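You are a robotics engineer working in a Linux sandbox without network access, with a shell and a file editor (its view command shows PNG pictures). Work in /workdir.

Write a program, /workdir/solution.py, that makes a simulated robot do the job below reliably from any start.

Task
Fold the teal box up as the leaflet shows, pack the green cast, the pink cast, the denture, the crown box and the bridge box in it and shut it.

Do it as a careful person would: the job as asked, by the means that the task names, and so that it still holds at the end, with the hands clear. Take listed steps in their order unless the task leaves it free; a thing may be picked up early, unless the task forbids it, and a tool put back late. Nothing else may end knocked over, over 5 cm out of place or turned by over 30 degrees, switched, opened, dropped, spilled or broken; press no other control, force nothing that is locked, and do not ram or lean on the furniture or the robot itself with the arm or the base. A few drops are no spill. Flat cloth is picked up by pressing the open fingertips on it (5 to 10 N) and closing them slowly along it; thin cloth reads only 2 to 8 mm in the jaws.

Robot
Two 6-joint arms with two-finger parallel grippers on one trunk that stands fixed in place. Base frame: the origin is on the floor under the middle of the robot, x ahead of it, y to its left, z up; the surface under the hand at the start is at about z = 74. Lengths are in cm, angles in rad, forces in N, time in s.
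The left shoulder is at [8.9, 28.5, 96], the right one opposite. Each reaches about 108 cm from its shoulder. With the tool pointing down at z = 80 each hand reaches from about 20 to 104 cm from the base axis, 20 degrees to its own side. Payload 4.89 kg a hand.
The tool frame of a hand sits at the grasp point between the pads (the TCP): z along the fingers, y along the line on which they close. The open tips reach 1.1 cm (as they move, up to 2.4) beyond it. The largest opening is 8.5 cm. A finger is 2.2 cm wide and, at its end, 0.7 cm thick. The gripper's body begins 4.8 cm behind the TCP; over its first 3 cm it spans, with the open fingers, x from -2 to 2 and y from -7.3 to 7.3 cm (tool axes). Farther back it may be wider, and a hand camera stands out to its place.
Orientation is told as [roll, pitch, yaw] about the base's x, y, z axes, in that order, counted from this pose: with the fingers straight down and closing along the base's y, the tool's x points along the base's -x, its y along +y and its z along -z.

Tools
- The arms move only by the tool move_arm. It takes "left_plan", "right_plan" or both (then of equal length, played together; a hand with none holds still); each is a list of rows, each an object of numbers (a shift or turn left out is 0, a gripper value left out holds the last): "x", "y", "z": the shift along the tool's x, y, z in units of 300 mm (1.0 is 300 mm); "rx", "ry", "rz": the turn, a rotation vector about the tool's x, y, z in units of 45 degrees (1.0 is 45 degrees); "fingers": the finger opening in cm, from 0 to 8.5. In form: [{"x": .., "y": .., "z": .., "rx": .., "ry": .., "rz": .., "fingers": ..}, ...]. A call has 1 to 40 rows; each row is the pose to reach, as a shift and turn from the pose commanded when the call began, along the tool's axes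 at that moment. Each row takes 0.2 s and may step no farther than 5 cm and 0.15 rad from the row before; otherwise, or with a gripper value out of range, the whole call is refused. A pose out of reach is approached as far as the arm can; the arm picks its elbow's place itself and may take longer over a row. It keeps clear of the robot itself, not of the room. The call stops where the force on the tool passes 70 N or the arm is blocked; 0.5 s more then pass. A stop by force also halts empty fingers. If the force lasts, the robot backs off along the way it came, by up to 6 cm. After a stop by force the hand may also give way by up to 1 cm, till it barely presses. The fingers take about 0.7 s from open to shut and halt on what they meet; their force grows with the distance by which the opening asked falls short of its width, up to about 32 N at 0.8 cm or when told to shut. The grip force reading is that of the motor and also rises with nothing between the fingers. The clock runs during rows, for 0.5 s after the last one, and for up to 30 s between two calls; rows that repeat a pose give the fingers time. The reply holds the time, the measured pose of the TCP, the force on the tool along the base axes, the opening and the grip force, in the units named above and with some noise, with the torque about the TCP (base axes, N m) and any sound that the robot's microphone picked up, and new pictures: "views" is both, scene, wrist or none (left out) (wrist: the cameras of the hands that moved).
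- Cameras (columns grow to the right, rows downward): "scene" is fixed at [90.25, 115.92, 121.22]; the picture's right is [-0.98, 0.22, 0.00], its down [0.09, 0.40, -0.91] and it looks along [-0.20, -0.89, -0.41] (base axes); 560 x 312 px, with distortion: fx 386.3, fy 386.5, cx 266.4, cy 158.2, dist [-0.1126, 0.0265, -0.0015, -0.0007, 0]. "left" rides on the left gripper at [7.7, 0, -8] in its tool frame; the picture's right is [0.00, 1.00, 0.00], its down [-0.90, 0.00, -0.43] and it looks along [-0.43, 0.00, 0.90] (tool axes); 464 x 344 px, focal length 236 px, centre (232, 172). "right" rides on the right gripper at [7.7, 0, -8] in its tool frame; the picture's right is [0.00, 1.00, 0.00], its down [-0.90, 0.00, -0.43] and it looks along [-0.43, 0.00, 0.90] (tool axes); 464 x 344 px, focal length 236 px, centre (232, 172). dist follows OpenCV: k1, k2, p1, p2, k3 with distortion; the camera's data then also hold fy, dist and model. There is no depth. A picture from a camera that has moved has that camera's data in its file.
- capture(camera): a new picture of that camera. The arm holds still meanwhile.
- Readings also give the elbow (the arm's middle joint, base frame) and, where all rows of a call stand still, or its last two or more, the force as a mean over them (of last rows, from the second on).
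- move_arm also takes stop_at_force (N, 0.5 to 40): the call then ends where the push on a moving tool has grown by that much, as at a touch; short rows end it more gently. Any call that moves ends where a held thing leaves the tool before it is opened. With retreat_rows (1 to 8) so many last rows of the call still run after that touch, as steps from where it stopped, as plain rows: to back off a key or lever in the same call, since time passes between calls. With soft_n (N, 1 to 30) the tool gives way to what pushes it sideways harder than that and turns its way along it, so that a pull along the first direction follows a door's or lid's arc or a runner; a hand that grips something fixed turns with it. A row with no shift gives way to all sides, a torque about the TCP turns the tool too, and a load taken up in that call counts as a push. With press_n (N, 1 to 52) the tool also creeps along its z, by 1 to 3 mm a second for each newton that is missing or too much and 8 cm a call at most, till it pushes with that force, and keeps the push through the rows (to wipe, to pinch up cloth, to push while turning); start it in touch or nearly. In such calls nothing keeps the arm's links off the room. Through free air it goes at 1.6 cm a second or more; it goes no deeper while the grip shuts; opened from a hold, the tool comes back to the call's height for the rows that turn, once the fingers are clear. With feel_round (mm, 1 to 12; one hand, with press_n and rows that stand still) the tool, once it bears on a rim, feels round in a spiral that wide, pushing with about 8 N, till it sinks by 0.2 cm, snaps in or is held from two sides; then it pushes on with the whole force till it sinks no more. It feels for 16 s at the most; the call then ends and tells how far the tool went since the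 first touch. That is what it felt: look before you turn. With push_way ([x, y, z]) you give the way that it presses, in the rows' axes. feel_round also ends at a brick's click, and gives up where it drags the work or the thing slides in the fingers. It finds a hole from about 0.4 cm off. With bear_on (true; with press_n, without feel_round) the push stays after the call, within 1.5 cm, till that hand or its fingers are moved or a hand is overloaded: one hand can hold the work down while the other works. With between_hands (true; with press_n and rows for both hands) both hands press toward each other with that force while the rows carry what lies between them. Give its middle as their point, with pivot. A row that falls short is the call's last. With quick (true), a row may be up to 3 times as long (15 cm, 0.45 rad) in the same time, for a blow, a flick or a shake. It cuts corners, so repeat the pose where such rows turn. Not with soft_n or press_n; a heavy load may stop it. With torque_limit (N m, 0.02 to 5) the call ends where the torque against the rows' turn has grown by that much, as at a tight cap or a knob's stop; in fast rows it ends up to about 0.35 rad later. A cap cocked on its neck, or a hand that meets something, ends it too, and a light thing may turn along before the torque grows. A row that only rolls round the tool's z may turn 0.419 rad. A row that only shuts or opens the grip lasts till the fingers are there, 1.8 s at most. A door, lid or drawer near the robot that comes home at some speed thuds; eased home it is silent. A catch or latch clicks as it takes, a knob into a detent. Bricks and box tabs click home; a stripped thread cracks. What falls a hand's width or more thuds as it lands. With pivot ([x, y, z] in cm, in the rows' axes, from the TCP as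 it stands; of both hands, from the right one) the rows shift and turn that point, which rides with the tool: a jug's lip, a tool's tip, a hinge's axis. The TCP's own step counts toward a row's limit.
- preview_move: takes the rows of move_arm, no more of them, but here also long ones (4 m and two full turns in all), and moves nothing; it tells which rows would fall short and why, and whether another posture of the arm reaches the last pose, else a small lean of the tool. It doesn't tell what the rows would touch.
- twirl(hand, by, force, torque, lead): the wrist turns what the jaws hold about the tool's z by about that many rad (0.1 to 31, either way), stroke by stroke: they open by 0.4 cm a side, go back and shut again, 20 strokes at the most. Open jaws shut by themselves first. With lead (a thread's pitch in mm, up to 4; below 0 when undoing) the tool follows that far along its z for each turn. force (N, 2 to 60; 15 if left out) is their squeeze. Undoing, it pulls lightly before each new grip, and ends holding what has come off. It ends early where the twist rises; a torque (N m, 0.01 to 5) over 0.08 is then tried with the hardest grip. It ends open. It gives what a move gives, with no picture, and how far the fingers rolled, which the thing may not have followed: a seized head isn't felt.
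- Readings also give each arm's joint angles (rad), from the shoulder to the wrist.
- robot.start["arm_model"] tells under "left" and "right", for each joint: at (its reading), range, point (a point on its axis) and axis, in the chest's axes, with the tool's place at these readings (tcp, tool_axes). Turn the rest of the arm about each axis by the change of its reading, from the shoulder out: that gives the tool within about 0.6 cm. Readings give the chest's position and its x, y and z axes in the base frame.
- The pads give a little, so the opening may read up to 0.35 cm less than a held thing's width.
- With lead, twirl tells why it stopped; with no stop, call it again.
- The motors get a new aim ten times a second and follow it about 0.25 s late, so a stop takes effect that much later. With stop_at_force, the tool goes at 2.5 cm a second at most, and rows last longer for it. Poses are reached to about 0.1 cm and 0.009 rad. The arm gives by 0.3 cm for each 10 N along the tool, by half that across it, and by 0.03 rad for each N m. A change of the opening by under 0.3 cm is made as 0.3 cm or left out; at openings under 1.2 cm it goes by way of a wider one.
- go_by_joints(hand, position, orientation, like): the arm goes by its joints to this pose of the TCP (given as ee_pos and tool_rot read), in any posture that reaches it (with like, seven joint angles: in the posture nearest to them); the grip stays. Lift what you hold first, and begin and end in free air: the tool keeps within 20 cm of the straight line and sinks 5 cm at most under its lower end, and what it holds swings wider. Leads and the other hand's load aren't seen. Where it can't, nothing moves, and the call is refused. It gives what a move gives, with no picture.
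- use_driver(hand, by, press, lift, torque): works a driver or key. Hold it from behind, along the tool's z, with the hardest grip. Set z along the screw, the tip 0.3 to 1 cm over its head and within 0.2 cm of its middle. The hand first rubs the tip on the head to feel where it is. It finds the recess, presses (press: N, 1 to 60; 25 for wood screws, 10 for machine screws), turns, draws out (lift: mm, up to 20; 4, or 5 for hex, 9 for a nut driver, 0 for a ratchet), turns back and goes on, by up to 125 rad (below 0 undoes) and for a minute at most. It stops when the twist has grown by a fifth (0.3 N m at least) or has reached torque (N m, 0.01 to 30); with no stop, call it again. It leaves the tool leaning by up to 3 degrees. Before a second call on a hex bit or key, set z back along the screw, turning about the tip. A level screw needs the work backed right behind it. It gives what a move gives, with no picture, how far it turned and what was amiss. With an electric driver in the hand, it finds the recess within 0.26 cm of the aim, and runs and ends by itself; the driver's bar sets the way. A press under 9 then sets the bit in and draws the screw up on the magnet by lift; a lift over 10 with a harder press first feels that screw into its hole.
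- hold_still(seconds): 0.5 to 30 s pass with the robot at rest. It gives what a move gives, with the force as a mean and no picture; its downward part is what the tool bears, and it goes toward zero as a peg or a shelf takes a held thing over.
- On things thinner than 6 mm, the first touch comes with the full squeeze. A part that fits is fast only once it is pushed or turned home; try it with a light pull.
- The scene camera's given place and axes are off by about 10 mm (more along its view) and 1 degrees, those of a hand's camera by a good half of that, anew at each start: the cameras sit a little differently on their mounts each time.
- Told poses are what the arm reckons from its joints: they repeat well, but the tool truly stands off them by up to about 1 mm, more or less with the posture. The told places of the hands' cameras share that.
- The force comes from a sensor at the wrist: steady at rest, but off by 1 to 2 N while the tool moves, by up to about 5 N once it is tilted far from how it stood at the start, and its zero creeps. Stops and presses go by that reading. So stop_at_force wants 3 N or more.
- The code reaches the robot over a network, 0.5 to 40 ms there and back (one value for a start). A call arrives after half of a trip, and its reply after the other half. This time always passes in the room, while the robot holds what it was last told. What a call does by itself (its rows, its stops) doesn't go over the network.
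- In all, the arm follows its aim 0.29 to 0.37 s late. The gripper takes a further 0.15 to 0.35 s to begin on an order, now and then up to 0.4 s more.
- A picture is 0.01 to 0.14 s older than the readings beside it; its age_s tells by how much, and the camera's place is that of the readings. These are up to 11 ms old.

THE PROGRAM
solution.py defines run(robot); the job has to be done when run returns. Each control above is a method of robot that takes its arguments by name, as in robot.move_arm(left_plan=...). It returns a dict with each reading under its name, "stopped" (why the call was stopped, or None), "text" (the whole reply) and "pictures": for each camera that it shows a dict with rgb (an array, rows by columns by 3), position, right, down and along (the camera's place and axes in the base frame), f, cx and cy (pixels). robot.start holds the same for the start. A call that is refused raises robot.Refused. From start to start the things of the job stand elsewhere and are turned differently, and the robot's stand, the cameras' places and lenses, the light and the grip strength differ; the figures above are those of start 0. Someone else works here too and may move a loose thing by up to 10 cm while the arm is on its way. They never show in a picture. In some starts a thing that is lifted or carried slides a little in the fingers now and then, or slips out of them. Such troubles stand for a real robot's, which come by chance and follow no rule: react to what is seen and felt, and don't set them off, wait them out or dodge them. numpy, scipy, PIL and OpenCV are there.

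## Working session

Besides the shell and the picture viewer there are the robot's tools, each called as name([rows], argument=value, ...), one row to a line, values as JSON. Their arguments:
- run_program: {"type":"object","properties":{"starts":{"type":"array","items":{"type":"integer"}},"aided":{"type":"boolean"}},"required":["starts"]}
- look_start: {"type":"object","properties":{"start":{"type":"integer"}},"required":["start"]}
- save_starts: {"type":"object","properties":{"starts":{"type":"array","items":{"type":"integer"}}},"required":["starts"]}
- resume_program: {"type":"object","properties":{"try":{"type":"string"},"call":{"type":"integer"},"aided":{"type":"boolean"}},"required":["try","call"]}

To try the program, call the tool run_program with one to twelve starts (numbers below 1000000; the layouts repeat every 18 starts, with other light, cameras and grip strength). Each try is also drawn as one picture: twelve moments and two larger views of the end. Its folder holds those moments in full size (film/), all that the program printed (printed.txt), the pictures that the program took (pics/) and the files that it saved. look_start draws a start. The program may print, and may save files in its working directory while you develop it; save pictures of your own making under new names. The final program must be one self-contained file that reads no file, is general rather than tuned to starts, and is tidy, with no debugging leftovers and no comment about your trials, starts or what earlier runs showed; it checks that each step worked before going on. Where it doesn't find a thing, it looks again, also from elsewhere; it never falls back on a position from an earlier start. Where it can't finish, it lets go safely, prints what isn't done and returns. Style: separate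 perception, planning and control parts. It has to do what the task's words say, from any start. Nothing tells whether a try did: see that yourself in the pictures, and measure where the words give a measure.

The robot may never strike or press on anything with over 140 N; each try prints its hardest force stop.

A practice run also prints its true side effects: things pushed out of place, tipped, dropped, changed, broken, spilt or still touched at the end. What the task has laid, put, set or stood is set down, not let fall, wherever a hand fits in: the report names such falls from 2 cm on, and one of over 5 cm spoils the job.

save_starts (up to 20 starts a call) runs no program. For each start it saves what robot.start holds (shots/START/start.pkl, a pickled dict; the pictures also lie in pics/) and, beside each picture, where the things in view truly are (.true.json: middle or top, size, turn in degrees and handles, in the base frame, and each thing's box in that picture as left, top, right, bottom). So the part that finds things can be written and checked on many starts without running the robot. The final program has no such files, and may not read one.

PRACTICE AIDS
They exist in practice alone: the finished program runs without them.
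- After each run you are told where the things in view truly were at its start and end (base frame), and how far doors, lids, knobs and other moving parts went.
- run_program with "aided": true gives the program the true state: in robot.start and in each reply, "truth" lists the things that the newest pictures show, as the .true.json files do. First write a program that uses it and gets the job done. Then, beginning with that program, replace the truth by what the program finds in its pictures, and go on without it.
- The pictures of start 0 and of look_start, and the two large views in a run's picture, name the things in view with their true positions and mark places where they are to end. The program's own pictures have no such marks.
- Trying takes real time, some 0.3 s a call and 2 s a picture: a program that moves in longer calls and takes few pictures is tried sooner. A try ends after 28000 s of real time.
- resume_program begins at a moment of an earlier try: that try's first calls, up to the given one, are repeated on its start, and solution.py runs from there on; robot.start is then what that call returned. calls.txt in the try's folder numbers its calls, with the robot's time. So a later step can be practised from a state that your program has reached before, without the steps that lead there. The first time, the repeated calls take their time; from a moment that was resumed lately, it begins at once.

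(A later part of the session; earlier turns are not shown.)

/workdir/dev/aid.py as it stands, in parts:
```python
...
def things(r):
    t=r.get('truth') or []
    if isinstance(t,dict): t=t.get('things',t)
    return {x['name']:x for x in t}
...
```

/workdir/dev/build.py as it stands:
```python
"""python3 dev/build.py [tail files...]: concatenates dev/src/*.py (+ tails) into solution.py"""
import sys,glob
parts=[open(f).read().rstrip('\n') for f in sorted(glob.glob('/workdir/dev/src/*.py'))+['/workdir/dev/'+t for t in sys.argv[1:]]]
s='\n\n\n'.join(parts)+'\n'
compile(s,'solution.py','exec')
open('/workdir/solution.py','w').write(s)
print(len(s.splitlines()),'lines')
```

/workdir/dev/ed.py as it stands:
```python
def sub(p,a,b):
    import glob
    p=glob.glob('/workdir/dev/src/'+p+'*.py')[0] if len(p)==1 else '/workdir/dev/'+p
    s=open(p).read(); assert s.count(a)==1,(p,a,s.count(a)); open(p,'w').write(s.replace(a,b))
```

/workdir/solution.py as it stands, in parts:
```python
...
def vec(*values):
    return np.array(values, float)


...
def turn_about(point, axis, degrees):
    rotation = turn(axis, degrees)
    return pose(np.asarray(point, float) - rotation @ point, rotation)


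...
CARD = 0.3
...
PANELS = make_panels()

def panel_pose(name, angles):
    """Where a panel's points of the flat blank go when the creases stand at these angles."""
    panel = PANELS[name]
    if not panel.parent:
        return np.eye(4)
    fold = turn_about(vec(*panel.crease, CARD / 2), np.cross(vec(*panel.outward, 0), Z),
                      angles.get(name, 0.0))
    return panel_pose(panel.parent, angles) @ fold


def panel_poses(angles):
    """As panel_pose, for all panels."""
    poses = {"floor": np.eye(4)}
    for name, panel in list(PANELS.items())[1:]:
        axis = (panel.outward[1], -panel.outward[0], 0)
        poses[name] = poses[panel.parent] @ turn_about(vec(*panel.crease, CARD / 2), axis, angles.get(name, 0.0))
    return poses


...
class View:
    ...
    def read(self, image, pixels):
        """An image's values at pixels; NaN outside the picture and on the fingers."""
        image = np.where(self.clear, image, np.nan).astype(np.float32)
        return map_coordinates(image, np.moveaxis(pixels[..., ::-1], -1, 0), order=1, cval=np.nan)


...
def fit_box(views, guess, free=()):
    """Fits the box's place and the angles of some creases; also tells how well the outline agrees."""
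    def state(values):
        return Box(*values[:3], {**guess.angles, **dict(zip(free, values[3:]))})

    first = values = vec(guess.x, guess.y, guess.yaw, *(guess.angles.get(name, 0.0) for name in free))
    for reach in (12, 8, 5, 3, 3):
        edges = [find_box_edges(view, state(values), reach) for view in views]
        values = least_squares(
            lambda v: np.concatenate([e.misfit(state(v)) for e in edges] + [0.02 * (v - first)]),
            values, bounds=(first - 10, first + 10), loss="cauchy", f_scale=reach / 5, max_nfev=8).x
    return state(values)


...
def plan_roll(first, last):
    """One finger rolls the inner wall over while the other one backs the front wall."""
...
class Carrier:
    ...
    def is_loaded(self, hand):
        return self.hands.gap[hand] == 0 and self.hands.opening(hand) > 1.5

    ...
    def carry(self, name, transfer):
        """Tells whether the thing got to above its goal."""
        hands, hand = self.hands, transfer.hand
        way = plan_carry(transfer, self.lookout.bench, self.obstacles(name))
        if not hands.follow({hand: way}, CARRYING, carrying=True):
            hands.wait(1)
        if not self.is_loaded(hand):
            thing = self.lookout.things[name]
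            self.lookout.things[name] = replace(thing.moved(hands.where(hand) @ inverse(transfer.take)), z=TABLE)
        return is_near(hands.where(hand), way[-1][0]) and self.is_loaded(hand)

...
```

```bash
cd /workdir && sed -n 1,420p dev/src/c_planning.py
```

```text
# ======================================================================================
# Planning
# ======================================================================================
# A way is a list of waypoints; a waypoint is (tool pose, finger gap).  The ways for folding
# and shutting are given in the box frame.


def placed(frame, way):
    return [(frame @ tool, gap) for tool, gap in way]


def beside(waypoint, x, y, z):
    return shifted(waypoint[0], vec(x, y, z)), waypoint[1]


def above(waypoint, height):
    return beside(waypoint, 0, 0, height)


def backed_off(waypoint, distance):
    return waypoint[0] @ pose((0, 0, -distance)), waypoint[1]


def half_turned(waypoint):
    return waypoint[0] @ pose(rotation=turn(Z, 180)), waypoint[1]


# ---- Getting about ----

UPRIGHT_REACH = 87.0
TRAVEL_HEIGHT = TABLE + 27
TWIST_RANGE = {"left": (-153, 182), "right": (-181, 150)}


def homeward(hand, point):
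    return (ARM_BASE[hand] - point) * (1, 1, 0)


def stretch(hand, point):
    return np.linalg.norm(homeward(hand, point), axis=-1)


def hand_for(point):
    """The right hand if it reaches a point with its fingers upright, else the nearer hand."""
    return "right" if stretch("right", point) < UPRIGHT_REACH else min(SIDE, key=lambda hand: stretch(hand, point))


def posture(hand, tool):
    """A tool pose as seven numbers: its place, its tilt and its twist, both counted from home.

    The tilt is a rotation vector; the twist is zero when the camera is on the side of the arm's base.
    """
    axes = turn(Z, -bearing(homeward(hand, tool[:3, 3]))) @ tool[:3, :3]
    axis = np.cross(-Z, axes[:, 2])
    tilt = axis / max(np.linalg.norm(axis), 1e-9) * np.arctan2(np.linalg.norm(axis), -axes[2, 2])
    middle = np.mean(TWIST_RANGE[hand])
    twist = wrap(bearing(rotation_of(-tilt) @ axes[:, 0]) - middle) + middle
    return np.concatenate([tool[:3, 3], tilt, [twist]])


def tool_from_posture(hand, values):
    place, tilt, twist = values[:3], values[3:6], values[6]
    return pose(place, turn(Z, bearing(homeward(hand, place))) @ rotation_of(tilt) @ tool_axes(heading(twist)))


def twist_room(hand, tool):
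    """How far the wrist is from the nearer end of its turn."""
    (least, most), twist = TWIST_RANGE[hand], posture(hand, tool)[6]
    return min(twist - least, most - twist)


def plan_swing(hand, start, goal, gap=None):
    """A straight way on which the wrist turns the way round that its joint allows."""
    a, b = posture(hand, start), posture(hand, goal)
    return [(tool_from_posture(hand, a + share * (b - a)), gap)
            for share in steps(0, 1, 1 / (1 + abs(b - a)[6] // 50))[1:]]


def plan_travel(hand, start, goal, gap=None):
    """A way to a pose that passes over whatever stands on the table."""
    def lifted(tool):
        home, rise = homeward(hand, tool[:3, 3]), excess(TRAVEL_HEIGHT, tool[2, 3])
        return shifted(tool, rise * Z + unit(home) * min(rise, excess(np.linalg.norm(home), 80)))

    if np.linalg.norm((goal - start)[:2, 3]) < 12 and np.linalg.norm(turn_between(start, goal)) < 0.5:
        return [(goal, gap)]
    return [(lifted(start), None)] + plan_swing(hand, lifted(start), lifted(goal), gap) + [(goal, gap)]


def plan_view(hand, target, distance, twist=0.0, lean=0.0):
    """The tool pose from which the hand's camera sees a point, clear of the fingers."""
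    home = unit(homeward(hand, target))
    axes = tool_axes(turn(Z, twist) @ home, lean, home)
    return tool_at(target, axes, CAMERA_PLACE + distance * vec(-0.15, 0, 0.99))


def plan_scan(hand, aside=0.0):
    """Views of the part of the table that lies before a hand; another aside gives other views."""
    looks = {"right": ((42, -5, 52, -35, 0), (66, -22, 50, -15, 5), (92, -5, 58, -15, 32)),
             "left": ((58, 25, 52, 15, 0), (85, 35, 50, 0, 12), (106, 55, 50, 0, 32))}[hand]
    return [plan_view(hand, vec(x - 4 * abs(aside), y + 10 * aside, TABLE), distance, twist + 50 * aside, lean)
            for x, y, distance, twist, lean in looks]


def plan_blank_views(hand, blank):
    """Two views of the whole blank, with the camera turned about."""
    middle = apply(blank.frame, (0, 5, 0))
    lean = np.interp(stretch(hand, middle), (60, 85, 110), (0, 22, 42))
    return [plan_view(hand, middle, 48, twist, lean) for twist in (-80, 70)]


def plan_inside_view(tool, box):
    """The camera above the box's middle, where no wall hides anything; the tool is not turned."""
    return tool_at(apply(box.frame, (0, -1, 0)), tool_axes(tool[:3, 0] * (1, 1, 0)), CAMERA_PLACE + (-5.8, 0, 28))


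def plan_rest(hand):
    return pose((40, -SIDE[hand] * 52, TABLE + 38), tool_axes(-X))


def plan_standby(hand, lid_up=False):
    """Above and beside the box, with all of it in the camera's view."""
    x, y, z = (14, 7, 32) if lid_up else (17, 2, 25)
    return pose((SIDE[hand] * x, y, z), tool_axes(SIDE[hand] * X)), WIDE_OPEN


# ---- Picking up a flat panel ----

SCOOP_LEAN = 30.0


@dataclass(frozen=True)
class Edge:
    """A free edge of the flat blank at which a panel is picked up.

    Both fingers end up under the panel, or astride it.
    """
    middle: tuple
    outward: tuple
    gap: float
    lift: float
    astride: bool = False


def side_edge(hand):
    return Edge((SIDE[hand] * 15.05, 0.0), (SIDE[hand], 0), WIDE_OPEN, 0.6)


FRONT_EDGE = Edge((0.0, -19.5), (0, -1), 5.0, 0.9)
WING_EDGE = Edge((-13.65, 23.0), (-1, 0), 4.6, 0.9, astride=True)


def edge_pose(edge, lifter, bearer, lean=0.0):
    """Both fingertips beside an edge, each given as (way in past the edge, height)."""
    outward = vec(*edge.outward, 0)
    along = np.cross(-Z, outward)
    half = edge.gap / 2 + PAD_THICKNESS / 2
    tips = (bearer, lifter) if edge.astride else (lifter, bearer)
    a, b = (vec(*edge.middle, height) - inward * outward + s * half * along
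            for s, (inward, height) in zip((1, -1), tips))
    y = unit(a - b)
    z = tool_axes(outward, lean)[:, 2]
    z = unit(z - y * (z @ y))
    axes = np.column_stack([np.cross(y, z), y, z])
    return tool_at((a + b) / 2, axes, (-FINGER_HALF_WIDTH, 0, tip_reach(edge.gap))), edge.gap


def plan_bite(edge, bite):
    """One fingertip on the table, pushed against the edge by this much."""
    return edge_pose(edge, (bite, 0.0), (bite - 0.5, 0.0))


def plan_scoop(edge, bite):
    """One fingertip lifts the edge a little by friction; the other one gets under it."""
    clear = bite - 0.5
    lifted, waiting, under = (bite + 0.05, edge.lift), (clear, 0.0), (bite + 0.05, 0.0)
    then, last = ((clear - 0.2, 1.0), (clear - 0.4, 1.3)) if edge.astride else ((clear, 0.6), (bite, 1.15))
    return ([edge_pose(edge, (bite + 0.02, edge.lift / 2), waiting)] + [edge_pose(edge, lifted, waiting)] * 4
            + [edge_pose(edge, lifted, under)] * 3
            + [edge_pose(edge, (clear, edge.lift), under)] * 3
            + [edge_pose(edge, then, (bite + 0.15, 0.6), SCOOP_LEAN / 2),
               edge_pose(edge, last, (bite + 0.35, 1.15), SCOOP_LEAN)])


# ---- Folding ----

def plan_hold(hand, x, y, lean=0.0, toward=None, gap=WIDE_OPEN):
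    """The fingertips on the box's floor."""
    axes = tool_axes(SIDE[hand] * X, lean, toward)
    return tips_against(vec(x, y, CARD), Z, axes, gap), gap


FRONT_HOLD = plan_hold("left", -3.5, 5.5, 25, unit((-1, 1, 0)), 0.0)


def carry_panel(name, edge, angles, lean, overlap):
    """The fingers' sides bear a panel's edge; once it is steep, their tips push its outer face."""
    frame = panel_pose(name, angles)
    axes = tool_axes(vec(*edge.outward, 0), lean)
    corner = apply(frame, vec(*edge.middle, 0))
    down_the_face, normal = frame[:3, :3] @ -vec(*edge.outward, 0), frame[:3, :3] @ -Z
    along = axes[:, 2] if axes[:, 2] @ normal > 0 and normal[2] < 0 else down_the_face
    return tool_at(corner + overlap * along, axes, (-FINGER_HALF_WIDTH, 0, tip_reach(edge.gap))), edge.gap


def push_panel(name, angles, point, axes, gap):
    """The fingertips against the outer face of a panel, at a point given in the flat blank."""
    frame = panel_pose(name, angles)
    return tips_against(apply(frame, vec(*point, 0)), frame[:3, :3] @ -Z, axes, gap), gap


def plan_side(hand, first, last):
    name, edge, s = f"{hand} side", side_edge(hand), SIDE[hand]
    way = []
    for angle in steps(first, last, 8):
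        if angle < 100:
            overlap = np.interp(angle, (20, 50, 100), (0.7, 1.1, 0.8))
            way.append(carry_panel(name, edge, {name: angle}, SCOOP_LEAN, overlap))
        else:
            axes = tool_axes(s * X, np.interp(angle, (100, 150), (SCOOP_LEAN, 5)))
            way.append(push_panel(name, {name: angle}, (s * 13.9, 0), axes, edge.gap))
    return way


def plan_ear(hand, end, first, last):
    """The shut fingers push an ear round its upright crease, and rise to help it over the floor's edge."""
    s, e = SIDE[hand], -1 if end == "front" else 1
    name = f"{hand} {end} ear"
    axes = tool_axes(s * X, 10, unit(vec(s, e, 0)))
    return [push_panel(name, {f"{hand} side": np.interp(angle, (70, 130), (90, 88)), name: angle},
                       (s * np.interp(angle, (60, 120), (10.8, 11.7)), e * 11.7), axes, 0.0)
            for angle in steps(first, last, 10)]


def front_angles(total):
    """How the three creases of the front share a turn of the inner wall that is pushed at its end.

    While the inner wall presses the ears down, the front wall is drawn out a little, so that
    the sides can come upright behind it.
    """
    marks = (0, 35, 102, 117, 150, 172, 190, 210, 240, 255, 270)
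    wall = np.interp(total, marks, (0, 15, 90, 90, 90, 89, 89, 90, 90, 90, 90))
    top = np.interp(total, marks, (0, 10, 6, 14, 46, 69, 86, 96, 96, 94, 90))
    return {"front wall": wall, "wall top": top, "inner wall": total - wall - top}


def plan_front(first, last, last_lean=SCOOP_LEAN):
    """The fingers bear the front wall by the inner wall's edge."""
    totals = steps(first, last, 6)
    return [carry_panel("inner wall", FRONT_EDGE, front_angles(total), lean,
                        np.interp(total, (20, 60, 100), (1.0, 1.6, 1.0)))
            for total, lean in zip(totals, np.linspace(SCOOP_LEAN, last_lean, len(totals)))]


def plan_roll(first, last):
    """One finger rolls the inner wall over while the other one backs the front wall."""
    way = []
    for total in steps(first, last, 5):
        frame = panel_pose("inner wall", front_angles(total))
        reach = np.interp(total, (100, 150, 185, 215, 245), (18.5, 17.9, 17.6, 18.1, 18.9))
        point, normal = apply(frame, vec(0, -reach, 0)), frame[:3, :3] @ -Z
        axes = tool_axes(X, np.interp(total, (45, 100, 120, 180), (8, SCOOP_LEAN, SCOOP_LEAN, 0)), -Y)
        inward = -axes[:, 1]
        corners = [-0.35 * inward, 0.35 * inward, 0.95 * inward - 0.65 * axes[:, 2]]
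        tip = point + normal * max(-corner @ normal for corner in corners) - 0.35 * inward
        gap = 5.0 if total < 205 else tip[1] + np.interp(total, (205, 235), (9.4, 8.4))
        way.append((tool_at(tip, axes, (0, -gap / 2, tip_reach(gap))), gap))
    return way


def astride_front(gap, height):
    """One finger against the outside of the front wall, the other one in the box."""
    return tips_at(vec(0, max(gap, 0.95) / 2 - 8.35, height), tool_axes(X), max(gap, 1.0)), gap


def on_wall_top(x, lean=0.0):
    return tips_against(vec(x, -7.75, 5.8), Z, tool_axes(X, lean, -Y), 0.0), 0.0


def plan_raise_lid(first, last):
    """The rear finger bears the left wing, and with it the lid and the back wall."""
    way, gap = [], WING_EDGE.gap
    for angle in steps(first, last, 6):
        edge = apply(panel_pose("left wing", {"back wall": angle}), vec(-13.65, 25.0, 0))
        axes = turn(Z, np.interp(angle, (25, 50), (-14, 0))) @ tool_axes(-X, SCOOP_LEAN)
        overlap = np.interp(angle, (6, 25, 60), (0.9, 1.8, 2.8))
        way.append((tool_at(edge, axes, (-FINGER_HALF_WIDTH, gap / 2, tip_reach(gap) - overlap)), gap))
    return way


UPRIGHT = {"back wall": 86, "lid": 4}
LEANING = {"back wall": (18, 72), "lid": (0, 30)}


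def pinch_panel(name, angles, tip, slant, camera, gap):
    """The fingers astride a panel, from the flap's end, their tips at a point of the flat blank."""
    z = -turn(Z, -slant) @ Y
    x = camera * np.cross(-z, Z)
    axes = np.column_stack([x, np.cross(z, x), z])
    return panel_pose(name, angles) @ tips_at(vec(*tip, CARD / 2), axes, CARD), gap


def pinch_wing(hand, angle, gap=0.0, lid=UPRIGHT):
    s = SIDE[hand]
    return pinch_panel(f"{hand} wing", {**lid, f"{hand} wing": angle}, (s * 11.6, 23.3), s * 25, s, gap)


def pinch_flap(angles, gap=0.0):
    return pinch_panel("flap", angles, (-3.5, 29.8), -20, -1, gap)


def plan_flap(start, first, last):
    """The pinching fingers turn the flap and let the back wall settle where it is out of the way."""
    return [pinch_flap({"flap": angle,
                        "back wall": np.interp(angle, (0, 45), (start["back wall"], 42)),
                        "lid": np.interp(angle, (0, 45), (start["lid"], 8))}) for angle in steps(first, last, 8)]


# ---- Shutting ----

SHUT = {"lid": 84, "left wing": 65, "right wing": 65, "flap": 42}


def lid_angles(total):
    return {"back wall": min(total, 89), "lid": max(0, total - 89)}


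def plan_sweep(first, last):
    """The open fingers stand behind the lid's far crease and bring it up and over."""
    way, gap = [], 4.0
    for total in steps(first, last, 8):
        crease = apply(panel_pose("lid", lid_angles(total)), vec(-3.5, 28.85, 0))
        axes = tool_axes(-Y, np.interp(total, (30, 70, 100, 130), (28, 5, -4, -10)), Y)
        if total < 95:
            way.append((tool_at(crease, axes, (FINGER_HALF_WIDTH + 0.1, 0, tip_reach(gap) - 1.8)), gap))
        else:
            way.append(push_panel("lid", lid_angles(total), (-3.5, 27.4), axes, gap))
    return way


def cup_crease(name, lid, place, reach, depth, fold, slant=0.0):
    """One fingertip on the outer face of a panel, the other on that of the panel it hangs from.

    The wrist slants along the crease toward the flap's end, or toward the right side.
    """
    panel = PANELS[name]
    outward = vec(*panel.outward, 0)
    along = np.abs(np.cross(outward, Z))
    crease = vec(*panel.crease, 0) * (1 - along) + place * along
    on_parent = crease - reach * outward
    on_panel = (crease + (depth * cos(fold) + CARD / 2 * sin(fold)) * outward
                + (depth * sin(fold) + CARD / 2 * (1 - cos(fold))) * Z)
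    inward = np.cross(np.cross(outward, Z), unit(on_panel - on_parent))
    z, x = cos(slant) * inward - sin(slant) * along, sin(slant) * inward + cos(slant) * along
    gap = np.linalg.norm(on_panel - on_parent)
    local = tool_at((on_panel + on_parent) / 2, np.column_stack([x, np.cross(z, x), z]),
                    (FINGER_HALF_WIDTH * np.sign(slant), 0, tip_reach(gap)))
    return panel_pose(panel.parent, lid_angles(89 + lid)) @ local, gap


def cup_wing(hand, lid, fold):
    return cup_crease(f"{hand} wing", lid, 24.8, 4.0, 2.6, fold, 42)


def cup_flap(lid, fold):
    return cup_crease("flap", lid, 1.0, 4.0, 2.3, fold)


def cup_back(lid):
    return half_turned(cup_crease("lid", lid, -3.0, 2.5, 3.0, lid - 4))


# ---- Where to work, and how to get the blank there ----

BLANK_MIDDLE = vec(0, 6.8, 0)
BLANK_OUTLINE = hull([corner for panel in PANELS.values() for corner in panel.outline])
BLANK_RIM = at_height(outline_samples(BLANK_OUTLINE, 3.0)[0], 0.0)
SCOOP_SITES = at_height(both_halves([(16, -5.5), (16, 5.5), (3.5, -20.5)]) + ((-14.5, 20), (-14.5, 26)), 0.0)
HAND_ROOM = at_height([(33, -4), (31, 6), (27, 13), (9, 39), (-3, 42)], 0.0)


def spread(poses, points):
    """Points of the box frame in the base frame, for each row (x, y, yaw) of poses."""
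    poses = np.asarray(poses, float)[..., None, :]
    moved = (points[:, :2] @ (1, 1j)) * np.exp(1j * np.radians(poses[..., 2])) + poses[..., :2] @ (1, 1j)
    return np.stack([moved.real, moved.imag], axis=-1)


def choose_work_place(bench):
    """The place at which both hands reach all creases, on the table and clear of the leaflet."""
    poses = grid_of(steps(50, 64, 1), steps(-10, 24, 1), steps(-78, -42, 2))

    def distance(hand, x, y):
        return np.linalg.norm(spread(poses, np.array([(x, y)]))[:, 0] - ARM_BASE[hand][:2], axis=1)

    cost = (excess(distance("left", -3.5, 35), 77) ** 3 + excess(distance("right", 20, -3), 62) ** 3
            + excess(37, distance("left", -25, 0)) ** 3 + excess(31, distance("right", 0, -33)) ** 3
            + 6 * excess(clearance(bench.top, spread(poses, SCOOP_SITES)).max(axis=1), -1.5) ** 2
            + 10 * excess(2, bench.from_leaflet(spread(poses, np.vstack([BLANK_RIM, HAND_ROOM]))).min(axis=1)) ** 2
            + 0.01 * ((poses - (53, 5, -62)) ** 2).sum(axis=1))
    return Box(*poses[cost.argmin()])


def blank_at(middle, yaw):
    x, y, _ = middle - turn(Z, yaw) @ BLANK_MIDDLE
    return Box(x, y, yaw)


def blank_between(a, b, share):
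    """The blank part of the way from one place to another, turning about its middle."""
    first, last = apply(a.frame, BLANK_MIDDLE), apply(b.frame, BLANK_MIDDLE)
    return blank_at(first + share * (last - first), a.yaw + share * wrap(b.yaw - a.yaw))


def blank_sweep(route):
    return [blank_between(a, b, share) for a, b in zip(route, route[1:]) for share in steps(0, 1, 0.1)]


def plan_blank_route(blank, goal, bench):
    """Places for the blank: it is slid to where it has room, turned there and slid to its goal."""
```

```bash
cd /workdir && sed -n 420,660p dev/src/c_planning.py; cat dev/v5.py
```

```text
    """Places for the blank: it is slid to where it has room, turned there and slid to its goal."""
    def route(middle):
        return [blank, blank_at(middle, blank.yaw), blank_at(middle, goal.yaw), goal]

    def cost(middle):
        poses = np.array([(box.x, box.y, box.yaw) for box in blank_sweep(route(middle))])
        rim, middles = spread(poses, BLANK_RIM), spread(poses, BLANK_MIDDLE[None])[:, 0]
        return (20 * (excess(2, bench.from_leaflet(rim).min(axis=1)) ** 2).sum()
                + 0.05 * (excess(clearance(bench.top, rim).max(axis=1), 2) ** 2).sum()
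                + 20 * (excess(clearance(bench.top, middles), -14) ** 2).sum()
                + np.linalg.norm(np.diff(middles, axis=0), axis=1).sum()
                + 0.1 * np.linalg.norm(middle - target) + excess(stretch("right", middle), 86) ** 2)

    target = apply(goal.frame, BLANK_MIDDLE)
    return route(min(target + at_height(grid_of(steps(-12, 15, 3), steps(-9, 21, 3)), 0.0), key=cost))


def plan_press_points(blank, goal):
    """Where the hands press on the blank to slide it: both, if both reach, else the nearer one."""
    halfway = blank_between(blank, goal, 0.5)
    middle = apply(halfway.frame, (0, 3, 0))
    home = unit(sum(unit(homeward(hand, middle)) for hand in SIDE))

    def pressing(hand, sideways):
        outward = SIDE[hand] * np.cross(Z, home)
        axes = tool_axes(outward, 11) if sideways else tool_axes(homeward(hand, middle))
        return inverse(halfway.frame) @ tips_against(middle + sideways * outward + CARD * Z, Z, axes, 0.0), 0.0

    both = {hand: pressing(hand, 11.0) for hand in SIDE}
    if all(stretch(hand, (box.frame @ both[hand][0])[:3, 3]) < 82 for hand in SIDE for box in (blank, goal)):
        return both
    nearer = min(SIDE, key=lambda hand: stretch(hand, middle))
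    return {nearer: pressing(nearer, 0.0)}


def plan_drag(blank, goal, points):
    """The blank's places under the pressing fingertips, which go a little farther as they slip."""
    travel = max(np.linalg.norm(((goal.frame - blank.frame) @ tool)[:3, 3]) for tool, _ in points.values())
    return [blank_between(blank, goal, share) for share in np.linspace(0, 1 + 0.9 / max(travel, 1), 12)]


# ---- Carrying things ----

THING_RADIUS = 3.7
TILTED_REACH = 104.0


@dataclass(frozen=True)
class Obstacle:
    """What a carried thing has to pass over, if it comes nearer to it than the margin."""
    outline: np.ndarray
    height: float
    margin: float


def box_obstacles(box):
    if not box.angles:
        return [Obstacle(hull(apply(box.frame, BLANK_RIM)), CARD, 6.0)]
    body, lid = (hull(apply(box.frame, at_height(both_halves([(x, near), (x, far)]), 0.0)))
                 for x, near, far in ((9.8, -8.3, 14), (13, 17, 33)))
    return [Obstacle(body, 5.9, 7.0), Obstacle(lid, 23.0, 10.5)]


def list_obstacles(box, bench, others):
    leaflet = [] if bench.leaflet is None else [Obstacle(bench.leaflet, 45.0, 5.0)]
    return box_obstacles(box) + leaflet + [Obstacle(hull(thing.corners), 2.6, 6.5) for thing in others]


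def is_over_obstacle(point, obstacles):
    return any(o.height > CARD and clearance(o.outline, point) < o.margin for o in obstacles)


def work_clearance(points, route):
    """How far points keep from where the blank is going to be and from the hands that fold it."""
    room = hull(apply(route[-1].frame, np.vstack([BLANK_RIM * 1.15, at_height([(21, -3), (21, 3)], 0.0)])))
    return np.min([clearance(room, points)]
                  + [clearance(hull(apply(box.frame, BLANK_RIM)), points) for box in blank_sweep(route)], axis=0)


def is_in_the_way(thing, route):
    now = clearance(hull(apply(route[0].frame, BLANK_RIM)), thing.place) if len(route) > 1 else np.inf
    return work_clearance(thing.place, route) < min(THING_RADIUS + 1, now - 0.3)


def is_at_hand(thing, box):
    """Whether the right hand can bring a thing to the box without passing the lid."""
    x, y, _ = apply(inverse(box.frame), thing.place)
    return stretch("right", thing.place) < UPRIGHT_REACH and (x > 15 or y < 10)


def list_spots(route, bench, others):
    """Spots on the table, and for each a measure of the room that a thing would lack there."""
    spots = at_height(grid_of(steps(25, 110, 1.0), steps(-60, 70, 1.0)), TABLE)
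    spots = spots[clearance(bench.top, spots) < -THING_RADIUS]
    lacks = [excess(clearance(bench.top, spots), -7), excess(8, bench.from_leaflet(spots)),
             2 * excess(THING_RADIUS + 2, work_clearance(spots, route))]
    lacks += [excess(11, np.linalg.norm(spots - thing.place, axis=1)) for thing in others]
    return spots, 10 * np.sum(np.square(lacks), axis=0)


def choose_parking_spot(hand, route, bench, others):
    """A free spot to the right of the box; the right hand leaves the nearer ones to the left hand."""
    spots, cost = list_spots(route, bench, others)
    left, right = (stretch(side, spots) for side in SIDE)
    cost += 10 * (excess(right, UPRIGHT_REACH - 5) ** 2 + excess(38, right) ** 2
                  + excess(20, apply(inverse(route[-1].frame), spots)[:, 0]) ** 2)
    cost += left + 100 * excess(left, UPRIGHT_REACH) ** 2 if hand == "left" else np.abs(left - 101)
    return spots[cost.argmin()]


def choose_near_spot(hand, thing, route, bench, others):
    """The free spot next to a far thing that a hand reaches with its fingers upright."""
    spots, cost = list_spots(route, bench, others)
    under_the_hand = spots + 9 * homeward(hand, spots) / stretch(hand, spots)[:, None]
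    for other in others:
        cost += 10 * excess(11, np.linalg.norm(under_the_hand - other.place, axis=1)) ** 2
    cost += np.linalg.norm(spots - thing.place, axis=1) + 8 * excess(stretch(hand, spots), UPRIGHT_REACH - 3)
    return spots[cost.argmin()]


@dataclass(frozen=True)
class Transfer:
    """The tool poses at which a hand takes a thing and sets it down, and the width it should feel."""
    hand: str
    take: np.ndarray
    leave: np.ndarray
    width: float
    play: float = 2.4
    tolerance: float = 0.9
    lift: float = 1.5


def crowding(tool, gap, outlines):
    """How far the open fingers would cut into some outlines."""
    across = np.outer((-1, 1), (gap / 2, gap / 2 + 1.1)).ravel()
    fingers = apply(tool, at_height(grid_of((-FINGER_HALF_WIDTH, 0, FINGER_HALF_WIDTH), across), 0))
    return sum(excess(0.1, clearance(outline, fingers).min()) for outline in outlines)


def surroundings(box, others):
    """The outlines of what stands in the way of the fingers: other things and the box's walls."""
    walls = [hull(apply(box.frame, at_height(grid_of(x, y), 0.0))) for x, y in (
        ((-10.5, -9.3), (-9, 9)), ((9.3, 10.5), (-9, 9)), ((-10, 10), (-9, -7.2)), ((-10, 10), (7.7, 9)))]
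    return [hull(thing.corners) for thing in others] + (walls if box.angles else [])


def plan_upright_transfer(hand, thing, goals, grips, outlines):
    """The easiest way to bring a thing to one of some frames with the fingers upright, or None."""
    options = []
    for grip in grips:
        for spin in range(0, 360, KINDS[thing.name].symmetry):
            for camera in (-90, 90):
                local = tips_at(vec(0, grip.offset, grip.height), tool_axes(heading(grip.across + camera)), grip.width)
                take = thing.frame @ flat_pose(0, 0, 0, spin) @ local
                play = 2.4 if crowding(take, grip.width + 3, outlines) == 0 else 1.0
                crowded = crowding(take, grip.width + play, outlines)
                for rank, goal in enumerate(goals):
                    room = min(twist_room(hand, take), twist_room(hand, goal @ local))
                    if room > 0 and crowded < 0.6:
                        cost = 200 * crowded + 40 * (rank + grips.index(grip)) - min(room, 90)
                        options.append((cost, Transfer(hand, take, goal @ local, grip.width, play)))
    return min(options, key=lambda option: option[0])[1] if options else None


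def plan_drawing_in(hand, thing, spot):
    """The hand, stretched out with its camera on top, draws a far thing in along the table."""
    farthest = max(stretch(hand, thing.place), stretch(hand, spot))
    lean = np.interp(farthest, (UPRIGHT_REACH, TILTED_REACH), (30, 52))
    short = min(excess(stretch(hand, thing.place), TILTED_REACH + 1), 1.5)

    def grasp(point):
        home = unit(homeward(hand, point))
        axes = tool_axes(turn(Z, -SIDE[hand] * 176) @ home, lean, home)
        return tips_at(point + (short - 0.4) * home + (0.4 + FINGER_HALF_WIDTH * sin(lean)) * Z, axes, 6.0)

    return Transfer(hand, grasp(thing.place), grasp(spot), 6.1, tolerance=2.6, lift=0.25)


def packed_frame(name, box):
    x, y, yaw = KINDS[name].place
    return box.frame @ flat_pose(x, y, CARD, yaw)


def lies_on(thing, box):
    """Whether a thing stands on the card rather than on the table."""
    on_blank = not box.angles and clearance(hull(apply(box.frame, BLANK_RIM)), thing.place) < 0
    return on_blank or is_inside(thing, box)


def is_inside(thing, box):
    return bool(box.angles) and np.all(np.abs(apply(inverse(box.frame), thing.place)[:2]) < (9.5, 8.0))


def misplacement(thing, box):
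    """How far a thing's outline sticks out of the one it is to have in the box."""
    return clearance(hull(apply(packed_frame(thing.name, box), KINDS[thing.name].corners)), thing.corners).max()


def plan_parking(thing, route, bench, others):
    """A transfer to a free spot, if possible turned as the thing is to lie in the box; a far thing is drawn in."""
    hand = hand_for(thing.place)
    if stretch(hand, thing.place) > UPRIGHT_REACH:
        return plan_drawing_in(hand, thing, choose_near_spot(hand, thing, route, bench, others))
    spot, yaw = choose_parking_spot(hand, route, bench, others), yaw_of(packed_frame(thing.name, route[-1]))
    goals = [flat_pose(*spot, yaw + change) for change in (0, 50, -50)]
    return plan_upright_transfer(hand, thing, goals, KINDS[thing.name].grips, surroundings(route[0], others))


def plan_packing(thing, box, others):
    """The transfer to a thing's place in the box; None if it has to be set down elsewhere first."""
    if not is_at_hand(thing, box):
        return None
    return plan_upright_transfer("right", thing, [packed_frame(thing.name, box)], KINDS[thing.name].grips[:1],
                                 surroundings(box, others))


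def plan_carry(transfer, bench, obstacles):
    """A low way over the table from where a thing is taken to above where it is set down."""
    first, last = transfer.take[:3, 3], transfer.leave[:3, 3]

    def track(via):
        points = np.vstack([np.linspace(a, b, 1 + int(np.linalg.norm(b - a) / 2.5), endpoint=False)
                            for a, b in ((first, via), (via, last))] + [last])
        heights = np.max([np.where(clearance(o.outline, points) < o.margin, o.height, 0) for o in obstacles], axis=0)
        heights = maximum_filter1d(heights, 3)
        return points, heights + np.where(heights > 0, max(transfer.lift, 1.5), transfer.lift)

    def cost(via):
        points, heights = track(via)
        lengths = np.linalg.norm(np.diff(points, axis=0), axis=1)
        risks = 1 + 0.05 * heights ** 2 + excess(clearance(bench.top, points), -6) ** 2
        return lengths @ risks[1:] + excess(stretch(transfer.hand, via), stretch(transfer.hand, first)) ** 2

    middle = (first + last) / 2
    points, heights = track(min(middle + at_height(grid_of(steps(-30, 30, 5), steps(-30, 30, 5)), 0.0), key=cost))
    travelled = np.cumsum(np.linalg.norm(np.diff(points, axis=0, prepend=points[:1]), axis=1))
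    a, b = posture(transfer.hand, transfer.take), posture(transfer.hand, transfer.leave)
    floor = min(first[2], last[2])
    way = [tool_from_posture(transfer.hand, np.concatenate([point[:2], [floor + height], (a + share * (b - a))[3:]]))
           for point, height, share in zip(points, heights, travelled / max(travelled[-1], 1e-6))]
    return [(tool, None) for tool in way]
# drop practice: the first carry of each thing into the box lets go near the wall
import random
def main(job,tag):
    C=job.carrier; H=job.hands; L=job.lookout; old=C.carry; done=set(); follow=H.follow
    def carry(name,tr):
        if name in done or not is_inside(L.things[name].moved(tr.leave@inverse(tr.take)),L.box) or name not in CFG.get('who',name): return old(name,tr)
        done.add(name); d=random.uniform(*map(float,CFG.get('d','-2,2').split(',')))
        def cut(ways,step=FAST,**o):
            H.follow=follow; way=ways['right']; off=inverse(tr.take)@L.things[name].frame
            P=[blend(a[0],b[0],s) for a,b in zip(way,way[1:]) for s in np.arange(0,1,.05)]
            q=np.array([(inverse(L.box.frame)@p@off)[:2,3] for p in P]); out=np.max(np.abs(q)-(9.5,7.8),axis=1); k=int(np.argmax(out<d)) if out.min()<d else len(P)-1
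            follow({'right':way[:k//20+1]+[(P[k],None)]},step,**o); H.set_gap('right',H.opening('right')+1.5); H.wait(1); H.set_gap('right',0.0); H.picture('right')
            t=things(H.robot.last).get(name); print('DROP',name,f'd {d:.1f} at',q[k],'->',t and (apply(inverse(L.box.frame),t['centre']),t['tilt'])); return False
        H.follow=cut; return old(name,tr)
    C.carry=carry
    S=stages(job); names=[n for n,_ in S]
    for n,f in S[names.index(tag)+1 if tag else 0:names.index('flap')+1]: f(); mark(job,n)
    for name in KINDS:
        try: C.pack(name)
        except Failure as e: print('Trouble PACK',name,e); job.stop_safely()
        mark(job,'p'+name[:2])
```

```bash
cd /workdir/dev && python3 - <<'E'
exec(open('ed.py').read())
sub('b','''"""Fits the box's place and the angles of some creases; also tells how well the outline agrees."""''','''"""Fits the box's place and the angles of some creases to its outline in the views."""''')
sub('a','''def panel_pose(name, angles):
    """Where a panel's points of the flat blank go when the creases stand at these angles."""
    panel = PANELS[name]
    if not panel.parent:
        return np.eye(4)
    fold = turn_about(vec(*panel.crease, CARD / 2), np.cross(vec(*panel.outward, 0), Z),
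                      angles.get(name, 0.0))
    return panel_pose(panel.parent, angles) @ fold


def panel_poses(angles):
    """As panel_pose, for all panels."""
''','''def panel_poses(angles):
    """Where each panel's points of the flat blank go when the creases stand at these angles."""
''')
sub('a','''angles.get(name, 0.0))
    return poses

''','''angles.get(name, 0.0))
    return poses


def panel_pose(name, angles):
    return panel_poses(angles)[name]

''')
sub('f','''        if not self.is_loaded(hand):
            thing = self.lookout.things[name]
''','''        if not self.is_loaded(hand):
            print(f"The {name} has slipped out of the fingers.")
            thing = self.lookout.things[name]
''')
E
cd /workdir && python3 dev/build.py && diff solution.py dev/solution_v1.py; python3 - <<'E'
import importlib.util,numpy as np,time
def load(p):
    s=importlib.util.spec_from_file_location('m'+str(abs(hash(p))),p); m=importlib.util.module_from_spec(s); import sys; sys.modules[s.name]=m; s.loader.exec_module(m); return m
a,b=load('/workdir/solution.py'),load('/workdir/dev/solution_v1.py')
r=np.random.default_rng(0); ang={n:r.uniform(0,120) for n in a.PANELS}
print(max(abs(a.panel_pose(n,ang)-b.panel_pose(n,ang)).max() for n in a.PANELS))
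t=time.time(); a.plan_roll(45,250); print(time.time()-t)
E
```

```text
2280 lines
239a240,249
> def panel_pose(name, angles):
>     """Where a panel's points of the flat blank go when the creases stand at these angles."""
>     panel = PANELS[name]
>     if not panel.parent:
>         return np.eye(4)
>     fold = turn_about(vec(*panel.crease, CARD / 2), np.cross(vec(*panel.outward, 0), Z),
>                       angles.get(name, 0.0))
>     return panel_pose(panel.parent, angles) @ fold
> 
> 
241c251
<     """Where each panel's points of the flat blank go when the creases stand at these angles."""
---
>     """As panel_pose, for all panels."""
249,252d258
< def panel_pose(name, angles):
<     return panel_poses(angles)[name]
< 
< 
531c537
<     """Fits the box's place and the angles of some creases to its outline in the views."""
---
>     """Fits the box's place and the angles of some creases; also tells how well the outline agrees."""
1849d1854
<             print(f"The {name} has slipped out of the fingers.")
0.0
0.012246131896972656
```

run_program(starts=[164,165,166,167,168,169,170,171,172,173,174,175])

```text
start 164: the program ran to its end; ended at 915 s after 451 calls; force stops 0; side effects: none; picture: runs/063_start164/film.png
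truly, at the start (base frame, cm): teal box middle [81.5, 36.2, 74.1], turned 167.0 degrees; green cast middle [107.4, 47.9, 75.3], turned 115.0 degrees; teal box inside top [81.4, 36.0, 74.3], turned 167.0 degrees; pink cast middle [101.0, 66.1, 75.3], turned -6.0 degrees; denture middle [59.1, 0.6, 75.0], turned 17.0 degrees; crown box middle [80.6, -10.5, 75.1], turned 133.0 degrees; bridge box middle [43.9, 4.3, 75.1], turned 37.0 degrees; teal box right front ear middle [71.8, 49.5, 74.1], turned to -0.0 degrees (shut 90.0, open 0.0); teal box right side middle [69.4, 39.0, 74.1], turned to 0.0 degrees (shut 90.0, open 0.0); teal box right back ear middle [66.9, 28.5, 74.1], turned to 0.0 degrees (shut 90.0, open 0.0); teal box front wall middle [83.9, 46.8, 74.1], turned to -0.0 degrees (shut 90.0, open 0.0); teal box wall top middle [84.6, 49.8, 74.1], turned to -0.0 degrees (shut 90.0, open 0.0); teal box inner wall middle [85.3, 52.8, 74.1], turned to -0.0 degrees (shut 90.0, open 0.0); teal box lid flap middle [74.4, 5.7, 74.1], turned to 0.0 degrees (shut 90.0, open 0.0); teal box right lid wing middle [65.5, 17.6, 74.1], turned to 0.0 degrees (shut 90.0, open 0.0); teal box back wall middle [79.0, 25.5, 74.1], turned to -0.0 degrees (shut 90.0, open 0.0)
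truly, at the end (base frame, cm): teal box left lid wing middle [48.6, 12.6, 77.8], turned to 88.2 degrees (shut 90.0, open 0.0); teal box right lid wing middle [57.7, -3.5, 77.8], turned to 88.2 degrees (shut 90.0, open 0.0); teal box left side middle [48.1, 12.8, 76.9], turned to 90.0 degrees (shut 90.0, open 0.0); teal box right side middle [57.6, -4.0, 76.9], turned to 90.2 degrees (shut 90.0, open 0.0); teal box lid middle [53.5, 4.8, 79.9], turned to 90.6 degrees (shut 90.0, open 0.0); teal box wall top middle [46.1, 0.5, 79.6], turned to 91.0 degrees (shut 90.0, open 0.0); teal box back wall middle [60.1, 8.5, 76.9], turned to 87.5 degrees (shut 90.0, open 0.0); teal box lid flap middle [46.8, 0.9, 77.8], turned to 88.9 degrees (shut 90.0, open 0.0); teal box inner wall middle [46.4, 0.7, 76.9], turned to 88.2 degrees (shut 90.0, open 0.0); teal box front wall middle [45.8, 0.4, 76.9], turned to 89.5 degrees (shut 90.0, open 0.0)
truly, parts that move: teal box right front ear turns from 90 (shut) to 0 (open) degrees: -0 at the start, -68.1 to 143.7 on the way, 89.6 at the end; teal box right side turns from 90 (shut) to 0 (open) degrees: 0 at the start, 0 to 157.7 on the way, 90.2 at the end; teal box right back ear turns from 90 (shut) to 0 (open) degrees: 0 at the start, -68 to 147.2 on the way, 89.5 at the end; teal box front wall turns from 90 (shut) to 0 (open) degrees: -0 at the start, -0 to 90.8 on the way, 89.5 at the end; teal box wall top turns from 90 (shut) to 0 (open) degrees: -0 at the start, -0 to 98.5 on the way, 91 at the end; teal box inner wall turns from 90 (shut) to 0 (open) degrees: -0 at the start, -0 to 108.3 on the way, 88.2 at the end; teal box lid flap turns from 90 (shut) to 0 (open) degrees: 0 at the start, 0 to 108.6 on the way, 88.9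 at the end; teal box right lid wing turns from 90 (shut) to 0 (open) degrees: 0 at the start, -0.8 to 110.1 on the way, 88.2 at the end
The box is folded, packed and shut.

start 165: the program ran to its end; ended at 881 s after 411 calls; force stops 0; side effects: none; picture: runs/063_start165/film.png
truly, at the start (base frame, cm): teal box middle [78.9, 26.2, 74.1], turned -40.0 degrees; green cast middle [110.9, 46.4, 75.3], turned 27.0 degrees; teal box inside top [79.0, 26.3, 74.3], turned -40.0 degrees; pink cast middle [104.7, 57.2, 75.3], turned -163.0 degrees; denture middle [59.4, -16.8, 75.0], turned 34.0 degrees; crown box middle [47.0, -1.3, 75.1], turned -102.0 degrees; bridge box middle [51.7, 16.2, 75.1], turned -173.0 degrees; teal box left side middle [69.3, 34.1, 74.1], turned to 0.0 degrees (shut 90.0, open 0.0); teal box left front ear middle [62.5, 25.8, 74.1], turned to -0.0 degrees (shut 90.0, open 0.0); teal box left back ear middle [76.2, 42.4, 74.1], turned to 0.0 degrees (shut 90.0, open 0.0); teal box inner wall middle [68.0, 13.0, 74.1], turned to -0.0 degrees (shut 90.0, open 0.0); teal box left lid wing middle [84.0, 50.1, 74.1], turned to 0.0 degrees (shut 90.0, open 0.0); teal box wall top middle [69.9, 15.4, 74.1], turned to -0.0 degrees (shut 90.0, open 0.0)
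truly, at the end (base frame, cm): teal box left lid wing middle [49.0, 7.7, 77.7], turned to 88.1 degrees (shut 90.0, open 0.0); teal box right lid wing middle [59.2, -7.8, 77.7], turned to 88.0 degrees (shut 90.0, open 0.0); teal box left side middle [48.5, 7.8, 76.9], turned to 89.9 degrees (shut 90.0, open 0.0); teal box right side middle [59.1, -8.3, 76.9], turned to 89.5 degrees (shut 90.0, open 0.0); teal box lid middle [54.4, 0.1, 79.8], turned to 91.1 degrees (shut 90.0, open 0.0); teal box wall top middle [47.2, -4.6, 79.6], turned to 91.4 degrees (shut 90.0, open 0.0); teal box back wall middle [60.7, 4.3, 76.9], turned to 87.6 degrees (shut 90.0, open 0.0); teal box lid flap middle [47.9, -4.1, 77.7], turned to 88.5 degrees (shut 90.0, open 0.0); teal box inner wall middle [47.5, -4.4, 76.9], turned to 87.9 degrees (shut 90.0, open 0.0); teal box front wall middle [46.9, -4.8, 76.9], turned to 89.5 degrees (shut 90.0, open 0.0); leaflet middle [91.6, 0.8, 87.3], turned -148.0 degrees
truly, parts that move: teal box left side turns from 90 (shut) to 0 (open) degrees: 0 at the start, 0 to 157.3 on the way, 89.9 at the end; teal box left front ear turns from 90 (shut) to 0 (open) degrees: -0 at the start, -66.5 to 145 on the way, 89.6 at the end; teal box left back ear turns from 90 (shut) to 0 (open) degrees: 0 at the start, -66.4 to 148.9 on the way, 89.5 at the end; teal box inner wall turns from 90 (shut) to 0 (open) degrees: -0 at the start, -0 to 109 on the way, 87.9 at the end; teal box left lid wing turns from 90 (shut) to 0 (open) degrees: 0 at the start, 0 to 118.7 on the way, 88.1 at the end; teal box wall top turns from 90 (shut) to 0 (open) degrees: -0 at the start, -0 to 98.4 on the way, 91.4 at the end; teal box back wall turns from 90 (shut) to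 0 (open) degrees: -0 at the start, -0 to 90.4 on the way, 87.6 at the end; teal box lid turns from 90 (shut) to 0 (open) degrees: 0 at the start, -0.1 to 91.1 on the way, 91.1 at the end
The box is folded, packed and shut.

start 166: the program ran to its end; ended at 899 s after 412 calls; force stops 0; side effects: none; picture: runs/063_start166/film.png
truly, at the start (base frame, cm): teal box middle [72.3, 25.7, 74.1], turned -42.0 degrees; green cast middle [95.4, 56.3, 75.3], turned -20.0 degrees; teal box inside top [72.4, 25.9, 74.3], turned -42.0 degrees; pink cast middle [105.8, 49.0, 75.3], turned 177.0 degrees; denture middle [65.8, -3.2, 75.0], turned -110.0 degrees; crown box middle [50.4, 3.0, 75.1], turned -1.0 degrees; bridge box middle [47.6, 11.2, 75.1], turned -110.0 degrees; teal box inner wall middle [60.8, 13.1, 74.1], turned to -0.0 degrees (shut 90.0, open 0.0); teal box wall top middle [62.9, 15.3, 74.1], turned to -0.0 degrees (shut 90.0, open 0.0); teal box right front ear middle [74.3, 9.4, 74.1], turned to -0.0 degrees (shut 90.0, open 0.0); teal box front wall middle [65.0, 17.6, 74.1], turned to -0.0 degrees (shut 90.0, open 0.0); teal box left back ear middle [70.3, 42.0, 74.1], turned to 0.0 degrees (shut 90.0, open 0.0); teal box left side middle [63.1, 34.1, 74.1], turned to -0.0 degrees (shut 90.0, open 0.0); teal box left lid wing middle [78.5, 49.4, 74.1], turned to 0.0 degrees (shut 90.0, open 0.0); teal box left front ear middle [55.9, 26.1, 74.1], turned to -0.0 degrees (shut 90.0, open 0.0); teal box right side middle [81.5, 17.4, 74.1], turned to 0.0 degrees (shut 90.0, open 0.0)
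truly, at the end (base frame, cm): teal box left lid wing middle [48.5, 8.4, 77.7], turned to 88.2 degrees (shut 90.0, open 0.0); teal box right lid wing middle [57.9, -7.6, 77.7], turned to 88.2 degrees (shut 90.0, open 0.0); teal box left side middle [48.0, 8.6, 76.9], turned to 90.0 degrees (shut 90.0, open 0.0); teal box right side middle [57.8, -8.1, 76.9], turned to 90.2 degrees (shut 90.0, open 0.0); teal box lid middle [53.6, 0.6, 79.8], turned to 91.5 degrees (shut 90.0, open 0.0); teal box wall top middle [46.2, -3.7, 79.7], turned to 88.9 degrees (shut 90.0, open 0.0); teal box back wall middle [60.1, 4.5, 76.9], turned to 87.6 degrees (shut 90.0, open 0.0); teal box inner wall middle [46.5, -3.6, 77.0], turned to 90.4 degrees (shut 90.0, open 0.0); teal box front wall middle [45.9, -3.9, 76.9], turned to 89.5 degrees (shut 90.0, open 0.0); leaflet middle [98.6, -7.0, 87.3], turned -141.0 degrees
truly, parts that move: teal box inner wall turns from 90 (shut) to 0 (open) degrees: -0 at the start, -0 to 108.4 on the way, 90.4 at the end; teal box wall top turns from 90 (shut) to 0 (open) degrees: -0 at the start, -0 to 98.5 on the way, 88.9 at the end; teal box right front ear turns from 90 (shut) to 0 (open) degrees: -0 at the start, -66.2 to 141.9 on the way, 89.6 at the end; teal box front wall turns from 90 (shut) to 0 (open) degrees: -0 at the start, -0 to 90.8 on the way, 89.5 at the end; teal box left back ear turns from 90 (shut) to 0 (open) degrees: 0 at the start, -64 to 148.5 on the way, 89.5 at the end; teal box left side turns from 90 (shut) to 0 (open) degrees: -0 at the start, -0 to 156.5 on the way, 90 at the end; teal box left lid wing turns from 90 (shut) to 0 (open) degrees: 0 at the start, 0 to 118.9 on the way, 88.2 at the end; teal box left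 front ear turns from 90 (shut) to 0 (open) degrees: -0 at the start, -64.1 to 144 on the way, 89.6 at the end
The box is folded, packed and shut.

start 167: the program ran to its end; ended at 891 s after 411 calls; force stops 0; side effects: none; picture: runs/063_start167/film.png
truly, at the start (base frame, cm): teal box middle [75.3, 18.6, 74.1], turned -29.0 degrees; green cast middle [103.9, 54.7, 75.3], turned -34.0 degrees; teal box inside top [75.4, 18.7, 74.3], turned -29.0 degrees; pink cast middle [107.3, 44.4, 75.3], turned -143.0 degrees; denture middle [69.1, -11.9, 75.0], turned -35.0 degrees; crown box middle [52.7, 10.1, 75.1], turned -156.0 degrees; bridge box middle [50.0, -2.8, 75.1], turned -149.0 degrees; teal box left back ear middle [69.8, 34.0, 74.1], turned to 0.0 degrees (shut 90.0, open 0.0); teal box left lid wing middle [76.1, 43.0, 74.1], turned to 0.0 degrees (shut 90.0, open 0.0); teal box inner wall middle [66.9, 3.7, 74.1], turned to -0.0 degrees (shut 90.0, open 0.0); teal box left side middle [64.5, 24.7, 74.1], turned to 0.0 degrees (shut 90.0, open 0.0); teal box wall top middle [68.4, 6.4, 74.1], turned to -0.0 degrees (shut 90.0, open 0.0); teal box front wall middle [69.9, 9.0, 74.1], turned to -0.0 degrees (shut 90.0, open 0.0); teal box left front ear middle [59.2, 15.3, 74.1], turned to -0.0 degrees (shut 90.0, open 0.0); teal box back wall middle [80.7, 28.1, 74.1], turned to -0.0 degrees (shut 90.0, open 0.0); teal box lid middle [85.8, 37.1, 74.1], turned to 0.0 degrees (shut 90.0, open 0.0)
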